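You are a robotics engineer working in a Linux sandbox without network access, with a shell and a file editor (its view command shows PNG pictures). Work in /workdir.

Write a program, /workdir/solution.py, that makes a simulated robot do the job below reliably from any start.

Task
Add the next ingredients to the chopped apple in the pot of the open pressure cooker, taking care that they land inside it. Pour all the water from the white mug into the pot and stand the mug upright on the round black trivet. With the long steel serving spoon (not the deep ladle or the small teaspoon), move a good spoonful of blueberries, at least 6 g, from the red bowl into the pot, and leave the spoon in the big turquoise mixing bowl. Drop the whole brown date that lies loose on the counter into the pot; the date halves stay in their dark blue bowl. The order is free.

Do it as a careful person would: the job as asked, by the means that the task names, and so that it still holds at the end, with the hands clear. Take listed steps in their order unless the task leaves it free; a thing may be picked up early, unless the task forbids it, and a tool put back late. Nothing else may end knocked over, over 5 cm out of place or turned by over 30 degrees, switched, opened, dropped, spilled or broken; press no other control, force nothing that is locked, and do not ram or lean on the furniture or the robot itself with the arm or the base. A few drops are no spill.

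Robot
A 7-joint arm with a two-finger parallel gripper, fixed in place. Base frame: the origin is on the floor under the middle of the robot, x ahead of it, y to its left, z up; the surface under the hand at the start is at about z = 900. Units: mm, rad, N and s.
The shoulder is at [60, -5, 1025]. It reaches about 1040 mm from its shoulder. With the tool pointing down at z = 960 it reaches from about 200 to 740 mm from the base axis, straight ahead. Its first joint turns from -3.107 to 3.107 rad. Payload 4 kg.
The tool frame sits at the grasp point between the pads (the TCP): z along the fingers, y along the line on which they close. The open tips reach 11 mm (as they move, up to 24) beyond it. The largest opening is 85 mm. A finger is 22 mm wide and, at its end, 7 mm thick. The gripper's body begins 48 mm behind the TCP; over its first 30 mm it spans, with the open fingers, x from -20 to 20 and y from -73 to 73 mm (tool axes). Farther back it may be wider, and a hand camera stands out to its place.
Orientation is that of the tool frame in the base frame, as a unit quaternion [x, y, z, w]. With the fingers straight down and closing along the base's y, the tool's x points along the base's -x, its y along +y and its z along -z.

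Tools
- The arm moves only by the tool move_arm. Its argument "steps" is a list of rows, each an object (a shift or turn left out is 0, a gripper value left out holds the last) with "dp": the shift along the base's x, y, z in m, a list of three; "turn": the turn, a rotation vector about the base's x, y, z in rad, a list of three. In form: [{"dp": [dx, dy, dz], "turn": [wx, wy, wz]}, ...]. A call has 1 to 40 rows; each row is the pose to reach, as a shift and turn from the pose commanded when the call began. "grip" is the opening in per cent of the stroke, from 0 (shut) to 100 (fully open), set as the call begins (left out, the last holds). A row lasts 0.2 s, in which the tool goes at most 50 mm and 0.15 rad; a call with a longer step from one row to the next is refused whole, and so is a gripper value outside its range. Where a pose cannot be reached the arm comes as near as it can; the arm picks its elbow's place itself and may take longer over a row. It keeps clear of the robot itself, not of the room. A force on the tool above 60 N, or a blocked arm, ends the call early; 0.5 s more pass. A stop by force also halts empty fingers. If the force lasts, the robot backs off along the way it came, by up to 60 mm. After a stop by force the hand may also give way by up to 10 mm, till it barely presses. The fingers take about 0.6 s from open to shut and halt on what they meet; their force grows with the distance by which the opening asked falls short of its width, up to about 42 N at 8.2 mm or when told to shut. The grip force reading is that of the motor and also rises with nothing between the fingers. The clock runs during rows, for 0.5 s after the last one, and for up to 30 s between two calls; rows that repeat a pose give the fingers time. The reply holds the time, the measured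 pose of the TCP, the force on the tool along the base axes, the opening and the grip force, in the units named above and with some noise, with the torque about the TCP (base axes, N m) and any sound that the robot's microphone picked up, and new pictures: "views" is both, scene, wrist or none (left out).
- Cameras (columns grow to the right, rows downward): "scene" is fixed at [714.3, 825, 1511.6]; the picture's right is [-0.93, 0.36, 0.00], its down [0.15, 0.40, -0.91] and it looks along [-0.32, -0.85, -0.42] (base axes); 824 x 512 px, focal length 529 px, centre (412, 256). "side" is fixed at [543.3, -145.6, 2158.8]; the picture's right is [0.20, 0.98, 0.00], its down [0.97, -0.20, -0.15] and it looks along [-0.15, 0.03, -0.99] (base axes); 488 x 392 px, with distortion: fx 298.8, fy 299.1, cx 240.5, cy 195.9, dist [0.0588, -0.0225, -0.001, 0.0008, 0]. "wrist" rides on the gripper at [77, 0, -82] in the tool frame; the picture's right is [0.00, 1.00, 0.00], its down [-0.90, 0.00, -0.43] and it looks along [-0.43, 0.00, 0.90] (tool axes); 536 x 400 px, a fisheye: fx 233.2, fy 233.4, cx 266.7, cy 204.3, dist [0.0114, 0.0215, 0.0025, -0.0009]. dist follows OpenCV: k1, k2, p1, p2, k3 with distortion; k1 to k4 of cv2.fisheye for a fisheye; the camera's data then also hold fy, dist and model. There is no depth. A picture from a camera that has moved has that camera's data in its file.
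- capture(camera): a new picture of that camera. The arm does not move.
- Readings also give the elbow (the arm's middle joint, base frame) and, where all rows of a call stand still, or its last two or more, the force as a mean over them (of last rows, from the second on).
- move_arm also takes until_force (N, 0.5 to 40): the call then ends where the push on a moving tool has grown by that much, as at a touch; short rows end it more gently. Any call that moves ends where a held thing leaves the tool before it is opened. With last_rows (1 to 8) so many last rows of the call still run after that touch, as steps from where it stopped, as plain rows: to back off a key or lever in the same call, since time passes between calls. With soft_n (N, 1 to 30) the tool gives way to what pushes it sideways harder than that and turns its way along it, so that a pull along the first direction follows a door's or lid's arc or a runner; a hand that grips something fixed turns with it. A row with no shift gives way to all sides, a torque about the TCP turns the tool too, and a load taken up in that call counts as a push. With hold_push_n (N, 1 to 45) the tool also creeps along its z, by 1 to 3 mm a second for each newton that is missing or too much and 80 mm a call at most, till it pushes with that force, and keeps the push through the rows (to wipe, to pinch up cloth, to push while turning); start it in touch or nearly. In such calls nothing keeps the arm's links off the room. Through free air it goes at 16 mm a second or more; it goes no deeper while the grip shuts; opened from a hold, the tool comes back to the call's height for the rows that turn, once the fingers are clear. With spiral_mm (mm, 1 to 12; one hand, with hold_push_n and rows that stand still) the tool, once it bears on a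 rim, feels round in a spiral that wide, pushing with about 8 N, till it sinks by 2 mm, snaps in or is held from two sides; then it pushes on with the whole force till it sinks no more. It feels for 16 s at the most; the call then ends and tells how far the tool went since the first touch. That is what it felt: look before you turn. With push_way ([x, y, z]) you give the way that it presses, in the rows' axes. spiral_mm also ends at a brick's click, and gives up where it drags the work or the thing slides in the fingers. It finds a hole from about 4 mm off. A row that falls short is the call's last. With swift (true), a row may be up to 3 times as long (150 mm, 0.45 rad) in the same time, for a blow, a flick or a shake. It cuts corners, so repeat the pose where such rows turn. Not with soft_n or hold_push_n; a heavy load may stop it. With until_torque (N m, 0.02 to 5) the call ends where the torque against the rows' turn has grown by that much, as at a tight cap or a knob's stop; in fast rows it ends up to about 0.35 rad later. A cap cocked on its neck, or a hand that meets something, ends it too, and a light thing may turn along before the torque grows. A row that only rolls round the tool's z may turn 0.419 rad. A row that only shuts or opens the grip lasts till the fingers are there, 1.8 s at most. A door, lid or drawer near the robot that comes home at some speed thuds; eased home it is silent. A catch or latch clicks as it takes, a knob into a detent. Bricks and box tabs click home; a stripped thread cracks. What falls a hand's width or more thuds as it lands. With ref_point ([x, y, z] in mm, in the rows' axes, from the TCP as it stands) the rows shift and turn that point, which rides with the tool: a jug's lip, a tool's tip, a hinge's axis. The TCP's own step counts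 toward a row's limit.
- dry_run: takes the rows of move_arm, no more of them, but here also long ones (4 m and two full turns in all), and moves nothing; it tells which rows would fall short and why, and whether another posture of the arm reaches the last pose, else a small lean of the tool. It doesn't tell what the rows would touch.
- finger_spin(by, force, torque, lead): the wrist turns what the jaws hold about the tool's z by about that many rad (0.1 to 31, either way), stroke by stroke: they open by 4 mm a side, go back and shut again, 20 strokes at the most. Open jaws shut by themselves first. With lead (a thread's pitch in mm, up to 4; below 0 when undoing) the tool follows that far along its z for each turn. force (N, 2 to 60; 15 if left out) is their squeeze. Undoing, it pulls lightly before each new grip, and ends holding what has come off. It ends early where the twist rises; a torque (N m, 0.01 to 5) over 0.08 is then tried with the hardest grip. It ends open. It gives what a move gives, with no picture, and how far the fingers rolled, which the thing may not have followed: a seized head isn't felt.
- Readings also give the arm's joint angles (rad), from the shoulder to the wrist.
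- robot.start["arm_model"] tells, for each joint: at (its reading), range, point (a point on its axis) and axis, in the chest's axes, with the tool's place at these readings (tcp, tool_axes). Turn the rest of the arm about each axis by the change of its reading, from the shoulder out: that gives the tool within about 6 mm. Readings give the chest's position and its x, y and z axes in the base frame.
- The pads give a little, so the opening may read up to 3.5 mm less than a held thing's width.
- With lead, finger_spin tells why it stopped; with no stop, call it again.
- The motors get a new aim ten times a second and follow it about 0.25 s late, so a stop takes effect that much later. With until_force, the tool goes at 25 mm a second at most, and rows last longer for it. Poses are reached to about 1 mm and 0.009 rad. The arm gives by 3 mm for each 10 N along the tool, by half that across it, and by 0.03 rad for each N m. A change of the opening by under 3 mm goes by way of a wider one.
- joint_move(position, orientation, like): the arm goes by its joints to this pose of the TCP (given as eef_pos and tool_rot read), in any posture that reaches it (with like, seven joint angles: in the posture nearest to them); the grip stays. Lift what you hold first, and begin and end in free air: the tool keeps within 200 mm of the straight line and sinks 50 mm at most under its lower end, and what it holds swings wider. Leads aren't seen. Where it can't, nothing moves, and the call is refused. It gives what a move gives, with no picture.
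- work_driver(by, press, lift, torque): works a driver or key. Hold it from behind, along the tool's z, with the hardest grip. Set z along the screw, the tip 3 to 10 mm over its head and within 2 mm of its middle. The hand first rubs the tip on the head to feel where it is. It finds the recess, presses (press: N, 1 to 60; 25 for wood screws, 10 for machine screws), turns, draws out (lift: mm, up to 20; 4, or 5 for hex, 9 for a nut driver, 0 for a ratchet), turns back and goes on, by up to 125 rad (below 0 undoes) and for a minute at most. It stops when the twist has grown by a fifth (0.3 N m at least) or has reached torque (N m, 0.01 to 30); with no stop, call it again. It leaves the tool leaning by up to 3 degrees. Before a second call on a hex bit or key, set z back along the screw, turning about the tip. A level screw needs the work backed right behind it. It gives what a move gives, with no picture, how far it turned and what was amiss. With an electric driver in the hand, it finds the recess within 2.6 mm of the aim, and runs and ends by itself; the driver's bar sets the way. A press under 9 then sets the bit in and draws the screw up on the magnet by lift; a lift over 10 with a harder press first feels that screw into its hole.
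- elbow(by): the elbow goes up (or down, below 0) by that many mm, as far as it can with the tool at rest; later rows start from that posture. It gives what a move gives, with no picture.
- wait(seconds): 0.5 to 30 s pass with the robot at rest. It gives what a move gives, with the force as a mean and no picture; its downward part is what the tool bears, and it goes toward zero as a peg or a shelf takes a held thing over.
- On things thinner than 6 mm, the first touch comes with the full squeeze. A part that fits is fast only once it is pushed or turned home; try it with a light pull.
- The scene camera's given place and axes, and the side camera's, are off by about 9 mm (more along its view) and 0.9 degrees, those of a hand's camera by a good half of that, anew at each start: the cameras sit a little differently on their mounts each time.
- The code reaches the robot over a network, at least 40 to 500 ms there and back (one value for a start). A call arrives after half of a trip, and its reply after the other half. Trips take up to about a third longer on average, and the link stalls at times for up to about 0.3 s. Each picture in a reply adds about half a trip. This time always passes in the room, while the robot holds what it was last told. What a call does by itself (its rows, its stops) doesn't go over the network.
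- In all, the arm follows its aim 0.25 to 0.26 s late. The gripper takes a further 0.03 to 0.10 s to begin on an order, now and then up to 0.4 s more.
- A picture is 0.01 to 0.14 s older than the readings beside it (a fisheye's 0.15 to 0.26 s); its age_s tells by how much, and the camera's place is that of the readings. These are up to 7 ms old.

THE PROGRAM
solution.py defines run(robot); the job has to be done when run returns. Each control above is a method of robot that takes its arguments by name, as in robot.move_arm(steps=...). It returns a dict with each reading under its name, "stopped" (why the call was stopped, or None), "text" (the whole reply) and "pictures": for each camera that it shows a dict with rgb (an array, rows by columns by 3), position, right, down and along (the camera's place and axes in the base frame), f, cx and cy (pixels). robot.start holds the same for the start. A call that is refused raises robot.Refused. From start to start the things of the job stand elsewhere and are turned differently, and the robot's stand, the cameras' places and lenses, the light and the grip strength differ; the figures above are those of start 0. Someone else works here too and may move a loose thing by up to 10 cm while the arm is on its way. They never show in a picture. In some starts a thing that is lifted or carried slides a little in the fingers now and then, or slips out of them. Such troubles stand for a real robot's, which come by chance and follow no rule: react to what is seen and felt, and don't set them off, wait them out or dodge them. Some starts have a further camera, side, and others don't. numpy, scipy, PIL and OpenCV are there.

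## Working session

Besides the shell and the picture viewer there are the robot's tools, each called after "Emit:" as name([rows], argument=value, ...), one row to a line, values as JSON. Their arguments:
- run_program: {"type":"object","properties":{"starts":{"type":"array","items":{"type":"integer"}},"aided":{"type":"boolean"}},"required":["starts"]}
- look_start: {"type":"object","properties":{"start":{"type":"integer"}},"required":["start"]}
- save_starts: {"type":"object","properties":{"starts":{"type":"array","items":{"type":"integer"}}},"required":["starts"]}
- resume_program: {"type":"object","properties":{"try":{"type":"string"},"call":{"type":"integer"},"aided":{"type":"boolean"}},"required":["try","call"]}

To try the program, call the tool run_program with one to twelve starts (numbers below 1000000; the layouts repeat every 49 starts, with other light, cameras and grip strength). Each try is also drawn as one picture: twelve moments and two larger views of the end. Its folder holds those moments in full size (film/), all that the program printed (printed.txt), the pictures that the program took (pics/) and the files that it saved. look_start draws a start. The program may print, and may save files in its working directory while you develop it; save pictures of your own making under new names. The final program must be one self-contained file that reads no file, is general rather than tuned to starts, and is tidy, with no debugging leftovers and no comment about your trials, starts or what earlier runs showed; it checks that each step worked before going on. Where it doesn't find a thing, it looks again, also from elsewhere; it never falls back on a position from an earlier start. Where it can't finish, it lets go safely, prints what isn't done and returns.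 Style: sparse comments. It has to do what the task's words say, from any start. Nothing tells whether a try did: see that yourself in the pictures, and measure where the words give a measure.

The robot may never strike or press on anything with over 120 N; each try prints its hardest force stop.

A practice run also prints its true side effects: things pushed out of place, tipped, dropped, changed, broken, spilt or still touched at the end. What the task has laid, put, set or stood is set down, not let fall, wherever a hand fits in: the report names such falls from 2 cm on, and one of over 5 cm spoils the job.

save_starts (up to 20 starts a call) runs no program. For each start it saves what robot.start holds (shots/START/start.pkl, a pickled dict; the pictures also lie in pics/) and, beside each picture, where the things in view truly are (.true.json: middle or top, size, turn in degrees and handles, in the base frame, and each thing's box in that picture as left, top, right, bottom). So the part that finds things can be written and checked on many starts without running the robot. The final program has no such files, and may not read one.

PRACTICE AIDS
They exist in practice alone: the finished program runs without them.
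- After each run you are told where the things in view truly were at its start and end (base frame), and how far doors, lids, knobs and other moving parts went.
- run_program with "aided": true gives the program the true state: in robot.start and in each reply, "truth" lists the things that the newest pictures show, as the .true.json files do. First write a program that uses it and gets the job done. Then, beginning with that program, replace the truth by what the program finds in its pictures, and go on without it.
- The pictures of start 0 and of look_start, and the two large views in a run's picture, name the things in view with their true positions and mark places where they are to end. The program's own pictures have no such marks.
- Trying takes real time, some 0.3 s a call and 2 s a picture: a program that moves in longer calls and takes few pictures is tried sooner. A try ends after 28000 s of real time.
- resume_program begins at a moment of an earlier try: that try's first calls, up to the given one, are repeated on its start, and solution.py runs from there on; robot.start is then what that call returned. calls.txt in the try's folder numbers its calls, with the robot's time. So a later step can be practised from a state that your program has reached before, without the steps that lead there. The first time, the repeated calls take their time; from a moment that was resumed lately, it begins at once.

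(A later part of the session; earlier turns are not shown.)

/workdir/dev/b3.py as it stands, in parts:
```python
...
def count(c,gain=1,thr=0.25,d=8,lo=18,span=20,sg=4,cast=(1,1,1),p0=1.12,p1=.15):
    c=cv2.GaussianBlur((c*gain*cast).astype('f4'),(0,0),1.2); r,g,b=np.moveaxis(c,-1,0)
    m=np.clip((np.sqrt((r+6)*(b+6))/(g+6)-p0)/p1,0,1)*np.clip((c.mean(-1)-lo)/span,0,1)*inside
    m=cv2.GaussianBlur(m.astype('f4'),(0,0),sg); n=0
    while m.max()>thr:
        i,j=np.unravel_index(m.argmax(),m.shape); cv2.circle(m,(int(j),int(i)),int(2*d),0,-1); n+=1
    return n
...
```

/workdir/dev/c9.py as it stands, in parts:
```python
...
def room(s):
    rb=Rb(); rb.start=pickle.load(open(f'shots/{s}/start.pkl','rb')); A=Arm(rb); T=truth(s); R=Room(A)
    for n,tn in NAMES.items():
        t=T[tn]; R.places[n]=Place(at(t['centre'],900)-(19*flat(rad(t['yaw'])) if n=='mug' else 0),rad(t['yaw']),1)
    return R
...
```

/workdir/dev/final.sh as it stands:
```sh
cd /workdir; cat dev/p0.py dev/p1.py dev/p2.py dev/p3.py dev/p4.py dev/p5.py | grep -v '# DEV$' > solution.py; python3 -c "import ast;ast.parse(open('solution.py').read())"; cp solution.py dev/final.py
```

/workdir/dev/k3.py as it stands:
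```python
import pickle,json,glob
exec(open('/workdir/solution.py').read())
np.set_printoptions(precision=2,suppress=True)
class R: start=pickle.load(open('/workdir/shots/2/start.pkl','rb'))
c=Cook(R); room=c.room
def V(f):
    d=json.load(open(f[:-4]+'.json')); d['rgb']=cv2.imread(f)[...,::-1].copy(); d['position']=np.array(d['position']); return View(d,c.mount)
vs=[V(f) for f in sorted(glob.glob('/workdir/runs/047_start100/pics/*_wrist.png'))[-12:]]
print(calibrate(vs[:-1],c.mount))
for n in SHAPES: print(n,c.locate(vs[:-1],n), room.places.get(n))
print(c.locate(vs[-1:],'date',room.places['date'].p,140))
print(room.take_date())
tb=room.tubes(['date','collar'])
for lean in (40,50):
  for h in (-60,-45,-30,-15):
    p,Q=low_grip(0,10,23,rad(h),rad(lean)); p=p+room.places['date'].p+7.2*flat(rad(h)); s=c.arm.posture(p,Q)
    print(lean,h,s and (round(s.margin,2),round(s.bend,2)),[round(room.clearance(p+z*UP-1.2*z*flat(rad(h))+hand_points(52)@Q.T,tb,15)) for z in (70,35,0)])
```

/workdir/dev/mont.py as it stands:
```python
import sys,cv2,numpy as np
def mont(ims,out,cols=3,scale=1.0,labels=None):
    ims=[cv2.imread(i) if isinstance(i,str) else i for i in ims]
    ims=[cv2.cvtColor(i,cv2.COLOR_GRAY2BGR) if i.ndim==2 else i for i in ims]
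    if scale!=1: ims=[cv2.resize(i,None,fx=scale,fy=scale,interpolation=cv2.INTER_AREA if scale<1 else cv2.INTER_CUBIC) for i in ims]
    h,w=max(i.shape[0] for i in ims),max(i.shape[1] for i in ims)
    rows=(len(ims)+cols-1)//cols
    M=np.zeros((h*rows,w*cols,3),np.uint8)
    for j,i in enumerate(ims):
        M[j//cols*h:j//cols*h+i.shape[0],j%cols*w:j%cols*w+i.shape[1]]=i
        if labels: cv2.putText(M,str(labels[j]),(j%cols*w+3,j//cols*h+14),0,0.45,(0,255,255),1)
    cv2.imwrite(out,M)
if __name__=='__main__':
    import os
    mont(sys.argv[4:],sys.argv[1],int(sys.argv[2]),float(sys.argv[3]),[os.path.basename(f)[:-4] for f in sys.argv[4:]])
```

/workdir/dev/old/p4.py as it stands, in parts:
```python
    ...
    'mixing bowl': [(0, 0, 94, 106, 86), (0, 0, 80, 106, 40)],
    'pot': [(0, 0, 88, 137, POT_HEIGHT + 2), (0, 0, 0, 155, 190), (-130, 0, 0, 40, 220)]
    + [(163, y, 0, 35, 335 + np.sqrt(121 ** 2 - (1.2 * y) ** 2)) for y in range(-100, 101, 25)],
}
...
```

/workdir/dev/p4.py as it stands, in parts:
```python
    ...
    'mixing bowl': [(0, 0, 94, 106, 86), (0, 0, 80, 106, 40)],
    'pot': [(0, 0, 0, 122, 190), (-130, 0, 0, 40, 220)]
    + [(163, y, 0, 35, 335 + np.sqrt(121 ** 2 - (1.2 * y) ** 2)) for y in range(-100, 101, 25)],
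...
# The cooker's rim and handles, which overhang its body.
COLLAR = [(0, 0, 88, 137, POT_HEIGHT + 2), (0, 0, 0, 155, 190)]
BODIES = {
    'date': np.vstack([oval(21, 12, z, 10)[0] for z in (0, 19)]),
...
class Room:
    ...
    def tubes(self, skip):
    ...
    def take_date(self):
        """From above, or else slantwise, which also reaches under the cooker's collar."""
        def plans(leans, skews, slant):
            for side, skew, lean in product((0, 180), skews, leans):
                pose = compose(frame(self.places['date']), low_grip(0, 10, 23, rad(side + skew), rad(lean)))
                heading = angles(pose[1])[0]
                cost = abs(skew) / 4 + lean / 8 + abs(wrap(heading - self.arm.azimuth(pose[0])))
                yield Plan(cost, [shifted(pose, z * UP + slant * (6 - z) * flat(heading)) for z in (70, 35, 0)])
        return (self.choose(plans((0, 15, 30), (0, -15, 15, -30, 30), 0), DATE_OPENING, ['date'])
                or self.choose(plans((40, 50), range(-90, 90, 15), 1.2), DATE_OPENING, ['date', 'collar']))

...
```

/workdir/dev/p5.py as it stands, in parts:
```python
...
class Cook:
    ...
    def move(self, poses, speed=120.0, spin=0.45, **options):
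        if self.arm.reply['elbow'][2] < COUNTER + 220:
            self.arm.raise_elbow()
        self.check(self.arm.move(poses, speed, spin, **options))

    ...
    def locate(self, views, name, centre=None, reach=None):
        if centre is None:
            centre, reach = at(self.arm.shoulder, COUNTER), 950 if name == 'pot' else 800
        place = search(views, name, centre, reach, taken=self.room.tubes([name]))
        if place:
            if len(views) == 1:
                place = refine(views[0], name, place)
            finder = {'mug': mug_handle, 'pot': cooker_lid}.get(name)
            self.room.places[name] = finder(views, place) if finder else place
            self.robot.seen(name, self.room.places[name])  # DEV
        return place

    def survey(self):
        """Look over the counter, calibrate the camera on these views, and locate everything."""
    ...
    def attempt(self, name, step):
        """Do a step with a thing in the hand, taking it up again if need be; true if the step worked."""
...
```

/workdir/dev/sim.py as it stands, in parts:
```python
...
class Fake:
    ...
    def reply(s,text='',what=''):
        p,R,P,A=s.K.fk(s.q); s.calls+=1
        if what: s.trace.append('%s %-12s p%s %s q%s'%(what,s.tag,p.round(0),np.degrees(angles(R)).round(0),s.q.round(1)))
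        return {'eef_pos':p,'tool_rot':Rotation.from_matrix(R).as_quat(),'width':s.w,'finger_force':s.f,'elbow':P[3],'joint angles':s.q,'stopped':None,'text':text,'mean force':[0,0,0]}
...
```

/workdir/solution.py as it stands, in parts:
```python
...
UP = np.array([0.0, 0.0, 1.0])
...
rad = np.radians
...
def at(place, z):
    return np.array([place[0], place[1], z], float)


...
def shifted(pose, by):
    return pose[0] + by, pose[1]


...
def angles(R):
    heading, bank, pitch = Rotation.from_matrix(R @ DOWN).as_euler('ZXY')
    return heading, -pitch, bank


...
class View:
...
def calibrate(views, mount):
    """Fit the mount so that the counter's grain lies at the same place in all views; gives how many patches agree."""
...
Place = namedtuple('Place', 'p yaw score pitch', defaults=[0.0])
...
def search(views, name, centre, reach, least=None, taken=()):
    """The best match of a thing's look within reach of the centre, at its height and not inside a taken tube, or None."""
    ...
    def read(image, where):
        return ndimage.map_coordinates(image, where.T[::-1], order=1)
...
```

```bash
cd /workdir; export OMP_NUM_THREADS=1; python3 - <<'E'
def edit(f,*pairs):
    p=open(f).read()
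    for a,b in pairs:
        assert p.count(a)==1,a
        p=p.replace(a,b)
    open(f,'w').write(p)
edit('dev/p4.py',("'pot': [(0, 0, 0, 122, 190), (-130, 0, 0, 40, 220)]","'pot': [(0, 0, 0, 122, 190), (0, -85, 0, 65, 190)]"),
 ("(0, 0, 0, 155, 190)]\n","(0, 0, 0, 155, 190), (-130, 0, 0, 40, 220)]\n"),
 ("plans((40, 50), range","plans([45], range"))
edit('dev/p5.py',("taken=self.room.tubes([name]))","taken=self.room.tubes([name] + ['collar'] * (name == 'date')))"))
E
sh dev/final.sh; cat >> dev/k3.py <<'E'
for run,a,b,pot in (('045_start141',11,20,(832,-150)),('044_start146',18,27,(832,-200))):
    fs=sorted(glob.glob('/workdir/runs/%s/pics/*_wrist.png'%run)); vs=[V(f) for f in fs[:11]]; calibrate(vs,c.mount)
    room.places={'pot':Place(at(pot,900),rad(-58),1)}; vs=[V(f) for f in fs[a:b]]
    for skip in (['date'],['date','collar']): print(run,fs[a][-13:],skip,search(vs,'date',at(pot,900),200,0.01,room.tubes(skip)))
E
python3 dev/k3.py | tail -n +9 | cut -c1-220
cat >> solution.py <<'E'


def run(robot):
    cook = Cook(robot)
    cook.arm.move([shifted(cook.arm.pose, 120 * UP - [60, 0, 0])])
    cook.survey()
    print(cook.attempt('date', lambda: print('grip', np.degrees(angles(cook.arm.R)).round(), cook.arm.width, cook.arm.reply['finger_force'])))
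    print(cook.attempt('date', cook.drop_date))
E
```

```text
Place(p=array([719.14, -42.99, 900.  ]), yaw=np.float64(0.26419436333809954), score=np.float64(0.9231181740760803), pitch=0.0)
Plan(cost=np.float64(19.696443799966247), poses=[(array([637.5 ,   3.89, 997.34]), array([[ 0.61, -0.5 ,  0.61],
       [-0.35, -0.87, -0.35],
       [ 0.71,  0.  , -0.71]])), (array([673.93, -17.03, 962.34]), array([[ 0.61, -0.5 ,  0.61],
       [-0.35, -0.87, -0.35],
       [ 0.71,  0.  , -0.71]])), (array([710.35, -37.94, 927.34]), array([[ 0.61, -0.5 ,  0.61],
       [-0.35, -0.87, -0.35],
       [ 0.71,  0.  , -0.71]]))], load=None)
40 -60 (np.float64(1.04), np.float64(0.69)) [15, 15, 7]
40 -45 (np.float64(1.03), np.float64(0.45)) [15, 15, 11]
40 -30 (np.float64(0.88), np.float64(0.26)) [15, 15, 8]
40 -15 (np.float64(0.79), np.float64(0.15)) [15, 15, 4]
50 -60 (np.float64(1.01), np.float64(0.51)) [15, 15, 15]
50 -45 (np.float64(0.9), np.float64(0.22)) [15, 15, 15]
50 -30 (np.float64(0.72), np.float64(-0.03)) [15, 15, 15]
50 -15 (np.float64(0.61), np.float64(-0.2)) [15, 15, 10]
045_start141 117_wrist.png ['date'] Place(p=array([ 744., -288.,  900.]), yaw=np.float64(2.0943951023931953), score=0.06519825011491776, pitch=0.0)
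045_start141 117_wrist.png ['date', 'collar'] Place(p=array([ 754., -270.,  900.]), yaw=np.float64(0.5235987755982988), score=0.1355888545513153, pitch=0.0)
044_start146 081_wrist.png ['date'] Place(p=array([880.,  -6., 900.]), yaw=np.float64(2.0943951023931953), score=0.03171824291348457, pitch=0.0)
044_start146 081_wrist.png ['date', 'collar'] Place(p=array([ 750., -318.,  900.]), yaw=np.float64(0.5235987755982988), score=0.0780230164527893, pitch=0.0)
```

Emit:
resume_program(try="046_start100", call=70)

```text
start 100: the program ran to its end; ended at 307 s after 81 calls; force stops 0; side effects: none; picture: runs/048_start100/film.png
truly, at the start (base frame, mm): mug middle [469.0, -568.0, 947.0], turned -56.0 degrees; inner pot middle [832.0, -150.0, 1056.0], turned -57.0 degrees; trivet middle [440.0, -30.0, 909.0], turned -90.0 degrees; serving spoon middle [266.0, -263.0, 911.0], turned -90.0 degrees; blueberry bowl middle [530.0, 190.0, 928.0], turned -90.0 degrees; mixing bowl middle [330.0, 140.0, 943.0], turned -90.0 degrees; date middle [313.0, -77.0, 910.0], turned -88.0 degrees; pressure key middle [709.0, -186.0, 1053.0], slid to -0.0 (shut 0.0, open 2.0); spatula middle [617.0, -35.0, 927.0], turned 64.0 degrees; steam key middle [709.0, -186.0, 1032.0], slid to -0.0 (shut 0.0, open 2.0); stop key middle [709.0, -186.0, 1004.0], slid to -0.0 (shut 0.0, open 2.0); apple piece middle [765.0, -126.0, 1047.0], turned -58.0 degrees; apple piece middle [767.0, -178.0, 1040.0], turned 76.0 degrees; minutes dial middle [719.0, -225.0, 976.0], turned to 0.0 degrees (shut 0.0, open 270.0); apple piece middle [785.0, -176.0, 1057.0], turned 129.0 degrees; apple piece middle [802.0, -95.0, 1050.0], turned -147.0 degrees
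truly, at the end (base frame, mm): mug middle [469.0, -568.0, 947.0], turned -56.0 degrees; inner pot middle [832.0, -150.0, 1056.0], turned -57.0 degrees; trivet middle [440.0, -30.0, 909.0], turned -90.0 degrees; serving spoon middle [266.0, -263.0, 911.0], turned -90.0 degrees; blueberry bowl middle [530.0, 190.0, 928.0], turned -90.0 degrees; mixing bowl middle [330.0, 140.0, 943.0], turned -90.0 degrees; date middle [856.0, -150.0, 1057.0], turned 180.0 degrees; apple piece middle [785.0, -176.0, 1057.0], turned 128.0 degrees; apple piece middle [765.0, -126.0, 1047.0], turned -58.0 degrees; apple piece middle [801.0, -143.0, 1055.0], turned -113.0 degrees; apple piece middle [802.0, -95.0, 1050.0], turned -147.0 degrees; apple piece middle [767.0, -178.0, 1040.0], turned 76.0 degrees; apple piece middle [831.0, -114.0, 1049.0], turned 70.0 degrees; apple piece middle [791.0, -105.0, 1031.0], turned -138.0 degrees; apple piece middle [772.0, -144.0, 1025.0], turned -108.0 degrees; apple piece middle [827.0, -159.0, 1047.0], turned -56.0 degrees
truly, parts that move: pressure key slides from 0 (shut) to 2 (open) mm: -0 at the start, -0 to -0 on the way, -0 at the end; steam key slides from 0 (shut) to 2 (open) mm: -0 at the start, -0 to -0 on the way, -0 at the end; stop key slides from 0 (shut) to 2 (open) mm: -0 at the start, -0 to -0 on the way, -0 at the end; minutes dial turns from 0 (shut) to 270 (open) degrees: 0 at the start, 0 to 0 on the way, 0 at the end; simmer key slides from 0 (shut) to 2 (open) mm: -0 at the start, -0 to -0 on the way, -0 at the end; dial turns from 0 (shut) to 355 (open) degrees: 0 at the start, 0 to 0 on the way, 0 at the end; warm key slides from 0 (shut) to 2 (open) mm: -0 at the start, -0 to -0 on the way, -0 at the end; start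 key slides from 0 (shut) to 2 (open) mm: -0 at the start, -0 to -0 on the way, -0 at the end
Trouble: the date slipped out
grip [-51.  45.   0.] 24.0 11.4
True
True
```

```bash
cd /workdir; sh dev/final.sh; grep -c "def run" solution.py; R=$(ls -d runs/* | tail -1); python3 dev/mont.py v/a.png 3 0.6 $(ls $R/pics/*_wrist.png | tail -6)
```

```text
1
```

View /workdir/v/a.png

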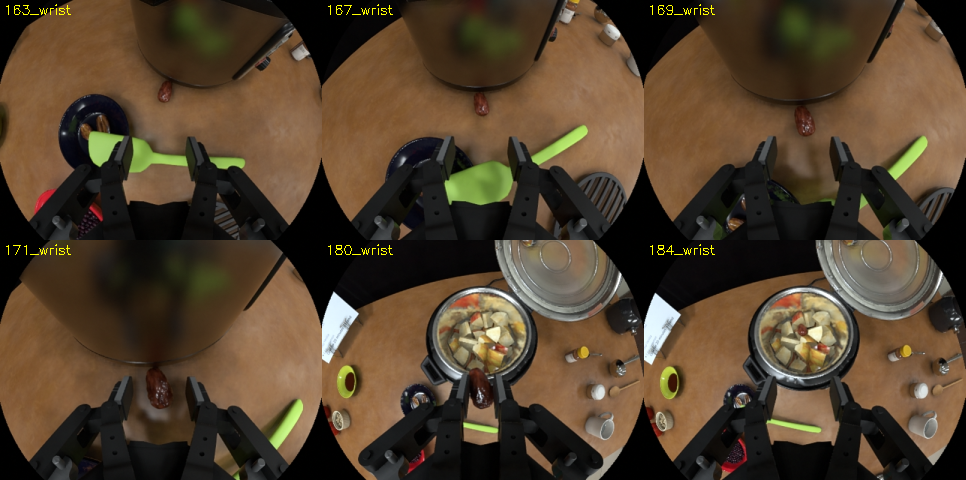

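```bash
cd /workdir; cp solution.py dev/old/final_v3.py; grep -c "def run\|DEV" solution.py; tail -5 solution.py
```

```text
1
        cook.back_out()
    except (Trouble, robot.Refused) as trouble:
        print('Trouble:', trouble)
    left = [what for steps in jobs.values() for _, what in steps]
    print('Not done: ' + '; '.join(left) if left else 'All done.')
```

Emit:
run_program(starts=[105,111,117,122,131])

```text
start 105: the program ran to its end; ended at 373 s after 157 calls; force stops 0; side effects: none; picture: runs/049_start105/film.png
truly, at the start (base frame, mm): mug middle [368.0, -452.0, 947.0], turned 6.0 degrees; inner pot middle [782.0, -150.0, 1056.0], turned -57.0 degrees; trivet middle [390.0, -30.0, 909.0], turned -90.0 degrees; serving spoon middle [234.0, -336.0, 911.0], turned -100.0 degrees; blueberry bowl middle [480.0, 190.0, 928.0], turned -90.0 degrees; mixing bowl middle [280.0, 140.0, 943.0], turned -90.0 degrees; date middle [348.0, -209.0, 910.0], turned -10.0 degrees; spatula middle [567.0, -35.0, 927.0], turned 64.0 degrees; date bowl middle [643.0, 92.0, 919.0], turned -90.0 degrees; date half middle [653.0, 107.0, 912.0], turned 26.0 degrees; date half middle [653.0, 73.0, 912.0], turned 0.0 degrees; apple piece middle [752.0, -95.0, 1050.0], turned -147.0 degrees; pressure key middle [659.0, -186.0, 1053.0], slid to -0.0 (shut 0.0, open 2.0); steam key middle [659.0, -186.0, 1032.0], slid to -0.0 (shut 0.0, open 2.0); apple piece middle [777.0, -81.0, 1048.0], turned -123.0 degrees; stop key middle [659.0, -186.0, 1004.0], slid to -0.0 (shut 0.0, open 2.0)
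truly, at the end (base frame, mm): mug middle [401.0, -11.0, 965.0], turned 55.0 degrees; inner pot middle [782.0, -150.0, 1056.0], turned -57.0 degrees; trivet middle [390.0, -30.0, 909.0], turned -90.0 degrees; serving spoon middle [217.0, 171.0, 971.0], turned -27.0 degrees; blueberry bowl middle [480.0, 190.0, 928.0], turned -90.0 degrees; mixing bowl middle [280.0, 140.0, 943.0], turned -90.0 degrees; date middle [802.0, -142.0, 1054.0], turned -13.0 degrees; spatula middle [567.0, -35.0, 927.0], turned 64.0 degrees; pressure key middle [659.0, -186.0, 1053.0], slid to -0.0 (shut 0.0, open 2.0); steam key middle [659.0, -186.0, 1032.0], slid to -0.0 (shut 0.0, open 2.0); stop key middle [659.0, -186.0, 1004.0], slid to -0.0 (shut 0.0, open 2.0); minutes dial middle [669.0, -225.0, 976.0], turned to 0.0 degrees (shut 0.0, open 270.0); date bowl middle [643.0, 92.0, 919.0], turned -90.0 degrees; date half middle [653.0, 73.0, 912.0], turned 0.0 degrees; simmer key middle [701.0, -249.0, 1053.0], slid to -0.0 (shut 0.0, open 2.0); warm key middle [701.0, -249.0, 1032.0], slid to -0.0 (shut 0.0, open 2.0)
truly, parts that move: pressure key slides from 0 (shut) to 2 (open) mm: -0 at the start, -0 to -0 on the way, -0 at the end; steam key slides from 0 (shut) to 2 (open) mm: -0 at the start, -0 to -0 on the way, -0 at the end; stop key slides from 0 (shut) to 2 (open) mm: -0 at the start, -0 to -0 on the way, -0 at the end; minutes dial turns from 0 (shut) to 270 (open) degrees: 0 at the start, 0 to 0 on the way, 0 at the end; simmer key slides from 0 (shut) to 2 (open) mm: -0 at the start, -0 to -0 on the way, -0 at the end; warm key slides from 0 (shut) to 2 (open) mm: -0 at the start, -0 to -0 on the way, -0 at the end; start key slides from 0 (shut) to 2 (open) mm: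 -0 at the start, -0 to -0 on the way, -0 at the end; dial turns from 0 (shut) to 355 (open) degrees: 0 at the start, 0 to 0 on the way, 0 at the end
About 20 berries are in the pot.
About 168 g of water are poured.
All done.

start 111: the program ran to its end; ended at 325 s after 158 calls; force stops 0; side effects: none; picture: runs/049_start111/film.png
truly, at the start (base frame, mm): mug middle [439.0, -329.0, 947.0], turned -180.0 degrees; inner pot middle [782.0, -200.0, 1056.0], turned -57.0 degrees; trivet middle [390.0, -80.0, 909.0], turned -90.0 degrees; serving spoon middle [267.0, -394.0, 911.0], turned -86.0 degrees; blueberry bowl middle [480.0, 140.0, 928.0], turned -90.0 degrees; mixing bowl middle [280.0, 90.0, 943.0], turned -90.0 degrees; date middle [347.0, -448.0, 910.0], turned -88.0 degrees; spatula middle [567.0, -85.0, 927.0], turned 64.0 degrees; date bowl middle [643.0, 42.0, 919.0], turned -90.0 degrees; date half middle [653.0, 57.0, 912.0], turned 26.0 degrees; date half middle [653.0, 23.0, 912.0], turned 0.0 degrees; apple piece middle [715.0, -176.0, 1047.0], turned -58.0 degrees; apple piece middle [752.0, -145.0, 1050.0], turned -147.0 degrees; apple piece middle [741.0, -155.0, 1031.0], turned -137.0 degrees; pressure key middle [659.0, -236.0, 1053.0], slid to -0.0 (shut 0.0, open 2.0); apple piece middle [777.0, -131.0, 1048.0], turned -123.0 degrees
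truly, at the end (base frame, mm): mug middle [385.0, -80.0, 965.0], turned -133.0 degrees; inner pot middle [782.0, -200.0, 1056.0], turned -57.0 degrees; trivet middle [390.0, -80.0, 909.0], turned -90.0 degrees; serving spoon middle [238.0, 147.0, 971.0], turned -53.0 degrees; blueberry bowl middle [480.0, 140.0, 928.0], turned -90.0 degrees; mixing bowl middle [280.0, 90.0, 943.0], turned -90.0 degrees; date middle [807.0, -204.0, 1055.0], turned -16.0 degrees; spatula middle [567.0, -85.0, 927.0], turned 64.0 degrees; pressure key middle [659.0, -236.0, 1053.0], slid to -0.0 (shut 0.0, open 2.0); steam key middle [659.0, -236.0, 1032.0], slid to -0.0 (shut 0.0, open 2.0); stop key middle [659.0, -236.0, 1004.0], slid to -0.0 (shut 0.0, open 2.0); apple piece middle [715.0, -176.0, 1047.0], turned -58.0 degrees; minutes dial middle [669.0, -275.0, 976.0], turned to 0.0 degrees (shut 0.0, open 270.0); apple piece middle [717.0, -228.0, 1040.0], turned 75.0 degrees; date bowl middle [643.0, 42.0, 919.0], turned -90.0 degrees; date half middle [653.0, 23.0, 912.0], turned 0.0 degrees
truly, parts that move: pressure key slides from 0 (shut) to 2 (open) mm: -0 at the start, -0 to -0 on the way, -0 at the end; steam key slides from 0 (shut) to 2 (open) mm: -0 at the start, -0 to -0 on the way, -0 at the end; stop key slides from 0 (shut) to 2 (open) mm: -0 at the start, -0 to -0 on the way, -0 at the end; simmer key slides from 0 (shut) to 2 (open) mm: -0 at the start, -0 to -0 on the way, -0 at the end; warm key slides from 0 (shut) to 2 (open) mm: -0 at the start, -0 to -0 on the way, -0 at the end; minutes dial turns from 0 (shut) to 270 (open) degrees: 0 at the start, 0 to 0 on the way, 0 at the end; start key slides from 0 (shut) to 2 (open) mm: -0 at the start, -0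 to -0 on the way, -0 at the end; dial turns from 0 (shut) to 355 (open) degrees: 0 at the start, 0 to 0 on the way, 0 at the end
About 19 berries are in the pot.
About 174 g of water are poured.
All done.

start 117: the program ran to its end; ended at 381 s after 163 calls; force stops 0; side effects: none; picture: runs/049_start117/film.png
truly, at the start (base frame, mm): mug middle [331.0, -523.0, 947.0], turned -96.0 degrees; inner pot middle [832.0, -150.0, 1056.0], turned -57.0 degrees; trivet middle [440.0, -30.0, 909.0], turned -90.0 degrees; serving spoon middle [365.0, -310.0, 911.0], turned 97.0 degrees; blueberry bowl middle [530.0, 190.0, 928.0], turned -90.0 degrees; mixing bowl middle [330.0, 140.0, 943.0], turned -90.0 degrees; date middle [468.0, -248.0, 910.0], turned 46.0 degrees; pressure key middle [709.0, -186.0, 1053.0], slid to -0.0 (shut 0.0, open 2.0); steam key middle [709.0, -186.0, 1032.0], slid to -0.0 (shut 0.0, open 2.0); spatula middle [617.0, -35.0, 927.0], turned 64.0 degrees; stop key middle [709.0, -186.0, 1004.0], slid to -0.0 (shut 0.0, open 2.0); apple piece middle [765.0, -126.0, 1047.0], turned -58.0 degrees; apple piece middle [767.0, -178.0, 1040.0], turned 76.0 degrees; minutes dial middle [719.0, -225.0, 976.0], turned to 0.0 degrees (shut 0.0, open 270.0); apple piece middle [772.0, -144.0, 1025.0], turned -108.0 degrees; simmer key middle [751.0, -249.0, 1053.0], slid to -0.0 (shut 0.0, open 2.0)
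truly, at the end (base frame, mm): mug middle [454.0, -11.0, 965.0], turned 58.0 degrees; inner pot middle [832.0, -150.0, 1056.0], turned -57.0 degrees; trivet middle [440.0, -30.0, 909.0], turned -90.0 degrees; serving spoon middle [270.0, 176.0, 970.0], turned -32.0 degrees; blueberry bowl middle [530.0, 190.0, 928.0], turned -90.0 degrees; mixing bowl middle [330.0, 140.0, 943.0], turned -90.0 degrees; date middle [866.0, -145.0, 1051.0], turned -102.0 degrees; spatula middle [617.0, -35.0, 927.0], turned 64.0 degrees; pressure key middle [709.0, -186.0, 1053.0], slid to -0.0 (shut 0.0, open 2.0); steam key middle [709.0, -186.0, 1032.0], slid to -0.0 (shut 0.0, open 2.0); stop key middle [709.0, -186.0, 1004.0], slid to -0.0 (shut 0.0, open 2.0); apple piece middle [765.0, -126.0, 1047.0], turned -58.0 degrees; minutes dial middle [719.0, -225.0, 976.0], turned to 0.0 degrees (shut 0.0, open 270.0); date bowl middle [693.0, 92.0, 919.0], turned -90.0 degrees; date half middle [703.0, 73.0, 912.0], turned 0.0 degrees; apple piece middle [772.0, -144.0, 1025.0], turned -108.0 degrees
truly, parts that move: pressure key slides from 0 (shut) to 2 (open) mm: -0 at the start, -0 to -0 on the way, -0 at the end; steam key slides from 0 (shut) to 2 (open) mm: -0 at the start, -0 to -0 on the way, -0 at the end; stop key slides from 0 (shut) to 2 (open) mm: -0 at the start, -0 to -0 on the way, -0 at the end; minutes dial turns from 0 (shut) to 270 (open) degrees: 0 at the start, 0 to 0 on the way, 0 at the end; simmer key slides from 0 (shut) to 2 (open) mm: -0 at the start, -0 to -0 on the way, -0 at the end; dial turns from 0 (shut) to 355 (open) degrees: 0 at the start, 0 to 0 on the way, 0 at the end; warm key slides from 0 (shut) to 2 (open) mm: -0 at the start, -0 to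 -0 on the way, -0 at the end; start key slides from 0 (shut) to 2 (open) mm: -0 at the start, -0 to -0 on the way, -0 at the end
About 21 berries are in the pot.
About 176 g of water are poured.
All done.

start 122: the program ran to its end; ended at 371 s after 161 calls; force stops 0; side effects: none; picture: runs/049_start122/film.png
truly, at the start (base frame, mm): mug middle [349.0, -497.0, 947.0], turned 26.0 degrees; inner pot middle [782.0, -150.0, 1056.0], turned -57.0 degrees; trivet middle [390.0, -30.0, 909.0], turned -90.0 degrees; serving spoon middle [251.0, -287.0, 911.0], turned -82.0 degrees; blueberry bowl middle [480.0, 190.0, 928.0], turned -90.0 degrees; mixing bowl middle [280.0, 140.0, 943.0], turned -90.0 degrees; date middle [386.0, -332.0, 910.0], turned 14.0 degrees; spatula middle [567.0, -35.0, 927.0], turned 64.0 degrees; date bowl middle [643.0, 92.0, 919.0], turned -90.0 degrees; date half middle [653.0, 73.0, 912.0], turned 0.0 degrees; date half middle [653.0, 107.0, 912.0], turned 26.0 degrees; apple piece middle [715.0, -126.0, 1047.0], turned -58.0 degrees; apple piece middle [752.0, -95.0, 1050.0], turned -147.0 degrees; apple piece middle [741.0, -105.0, 1031.0], turned -137.0 degrees; pressure key middle [659.0, -186.0, 1053.0], slid to -0.0 (shut 0.0, open 2.0); steam key middle [659.0, -186.0, 1032.0], slid to -0.0 (shut 0.0, open 2.0)
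truly, at the end (base frame, mm): mug middle [401.0, -14.0, 965.0], turned 55.0 degrees; inner pot middle [782.0, -150.0, 1056.0], turned -57.0 degrees; trivet middle [390.0, -30.0, 909.0], turned -90.0 degrees; serving spoon middle [226.0, 189.0, 972.0], turned -43.0 degrees; blueberry bowl middle [480.0, 190.0, 928.0], turned -90.0 degrees; mixing bowl middle [280.0, 140.0, 943.0], turned -90.0 degrees; date middle [798.0, -141.0, 1056.0], turned -68.0 degrees; spatula middle [567.0, -35.0, 927.0], turned 64.0 degrees; pressure key middle [659.0, -186.0, 1053.0], slid to -0.0 (shut 0.0, open 2.0); steam key middle [659.0, -186.0, 1032.0], slid to -0.0 (shut 0.0, open 2.0); stop key middle [659.0, -186.0, 1004.0], slid to -0.0 (shut 0.0, open 2.0); apple piece middle [715.0, -126.0, 1047.0], turned -58.0 degrees; minutes dial middle [669.0, -225.0, 976.0], turned to 0.0 degrees (shut 0.0, open 270.0); apple piece middle [722.0, -144.0, 1025.0], turned -108.0 degrees; apple piece middle [717.0, -178.0, 1039.0], turned 75.0 degrees; date bowl middle [643.0, 92.0, 919.0], turned -90.0 degrees
truly, parts that move: pressure key slides from 0 (shut) to 2 (open) mm: -0 at the start, -0 to -0 on the way, -0 at the end; steam key slides from 0 (shut) to 2 (open) mm: -0 at the start, -0 to -0 on the way, -0 at the end; stop key slides from 0 (shut) to 2 (open) mm: -0 at the start, -0 to -0 on the way, -0 at the end; minutes dial turns from 0 (shut) to 270 (open) degrees: 0 at the start, 0 to 0 on the way, 0 at the end; simmer key slides from 0 (shut) to 2 (open) mm: -0 at the start, -0 to -0 on the way, -0 at the end; warm key slides from 0 (shut) to 2 (open) mm: -0 at the start, -0 to -0 on the way, -0 at the end; start key slides from 0 (shut) to 2 (open) mm: -0 at the start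, -0 to -0 on the way, -0 at the end; dial turns from 0 (shut) to 355 (open) degrees: 0 at the start, 0 to 0 on the way, 0 at the end
About 17 berries are in the pot.
About 160 g of water are poured.
All done.

start 131: the program ran to its end; ended at 348 s after 155 calls; force stops 0; side effects: none; picture: runs/049_start131/film.png
truly, at the start (base frame, mm): mug middle [408.0, -457.0, 947.0], turned 157.0 degrees; inner pot middle [782.0, -150.0, 1056.0], turned -57.0 degrees; trivet middle [390.0, -30.0, 909.0], turned -90.0 degrees; serving spoon middle [270.0, -250.0, 911.0], turned -90.0 degrees; blueberry bowl middle [480.0, 190.0, 928.0], turned -90.0 degrees; mixing bowl middle [280.0, 140.0, 943.0], turned -90.0 degrees; date middle [453.0, -278.0, 910.0], turned -51.0 degrees; spatula middle [567.0, -35.0, 927.0], turned 64.0 degrees; date bowl middle [643.0, 92.0, 919.0], turned -90.0 degrees; date half middle [653.0, 107.0, 912.0], turned 26.0 degrees; date half middle [653.0, 73.0, 912.0], turned 0.0 degrees; apple piece middle [715.0, -126.0, 1047.0], turned -58.0 degrees; apple piece middle [752.0, -95.0, 1050.0], turned -147.0 degrees; apple piece middle [741.0, -105.0, 1031.0], turned -137.0 degrees; pressure key middle [659.0, -186.0, 1053.0], slid to -0.0 (shut 0.0, open 2.0); steam key middle [659.0, -186.0, 1032.0], slid to -0.0 (shut 0.0, open 2.0)
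truly, at the end (base frame, mm): mug middle [379.0, -38.0, 965.0], turned -136.0 degrees; inner pot middle [782.0, -150.0, 1056.0], turned -57.0 degrees; trivet middle [390.0, -30.0, 909.0], turned -90.0 degrees; serving spoon middle [226.0, 186.0, 971.0], turned -42.0 degrees; blueberry bowl middle [480.0, 190.0, 928.0], turned -90.0 degrees; mixing bowl middle [280.0, 140.0, 943.0], turned -90.0 degrees; date middle [807.0, -144.0, 1056.0], turned -3.0 degrees; spatula middle [567.0, -35.0, 927.0], turned 64.0 degrees; pressure key middle [659.0, -186.0, 1053.0], slid to -0.0 (shut 0.0, open 2.0); steam key middle [659.0, -186.0, 1032.0], slid to -0.0 (shut 0.0, open 2.0); stop key middle [659.0, -186.0, 1004.0], slid to -0.0 (shut 0.0, open 2.0); apple piece middle [715.0, -126.0, 1047.0], turned -58.0 degrees; minutes dial middle [669.0, -225.0, 976.0], turned to 0.0 degrees (shut 0.0, open 270.0); apple piece middle [722.0, -144.0, 1025.0], turned -108.0 degrees; apple piece middle [717.0, -178.0, 1039.0], turned 75.0 degrees; date bowl middle [643.0, 92.0, 919.0], turned -90.0 degrees
truly, parts that move: pressure key slides from 0 (shut) to 2 (open) mm: -0 at the start, -0 to -0 on the way, -0 at the end; steam key slides from 0 (shut) to 2 (open) mm: -0 at the start, -0 to -0 on the way, -0 at the end; stop key slides from 0 (shut) to 2 (open) mm: -0 at the start, -0 to -0 on the way, -0 at the end; simmer key slides from 0 (shut) to 2 (open) mm: -0 at the start, -0 to -0 on the way, -0 at the end; warm key slides from 0 (shut) to 2 (open) mm: -0 at the start, -0 to -0 on the way, -0 at the end; minutes dial turns from 0 (shut) to 270 (open) degrees: 0 at the start, 0 to 0 on the way, 0 at the end; start key slides from 0 (shut) to 2 (open) mm: -0 at the start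, -0 to -0 on the way, -0 at the end; dial turns from 0 (shut) to 355 (open) degrees: 0 at the start, 0 to 0 on the way, 0 at the end
About 19 berries are in the pot.
About 153 g of water are poured.
All done.
```

```bash
cd /workdir; cat dev/look2.py | head -30
```

```text
# look2.py out run... : close-ups from a tidy run's own pictures (nominal order, counted from both ends)
import sys,glob; sys.path.insert(0,'/workdir/dev')
from mont import mont
import numpy as np, cv2
ims=[];L=[]
for r in sys.argv[2:]:
    F=sorted(glob.glob(f'/workdir/runs/{r}/pics/*_wrist.png'))
    print(r,len(F))
    for k,(y,x,n) in [(17,(50,160,220)),(-16,(30,187,160)),(-15,(10,157,220)),(-11,(0,117,300)),(-5,(40,107,320)),(-1,(80,137,260))]:
        im=((cv2.imread(F[k])[y:y+n,x:x+n]/255.)**0.65*255).astype('u1')
        ims.append(cv2.resize(im,(300,300),interpolation=cv2.INTER_CUBIC)); L.append('%s %s'%(r,F[k].split('/')[-1][:3]))
mont(ims,'/workdir/v/'+sys.argv[1]+'.png',6,1,L)
```

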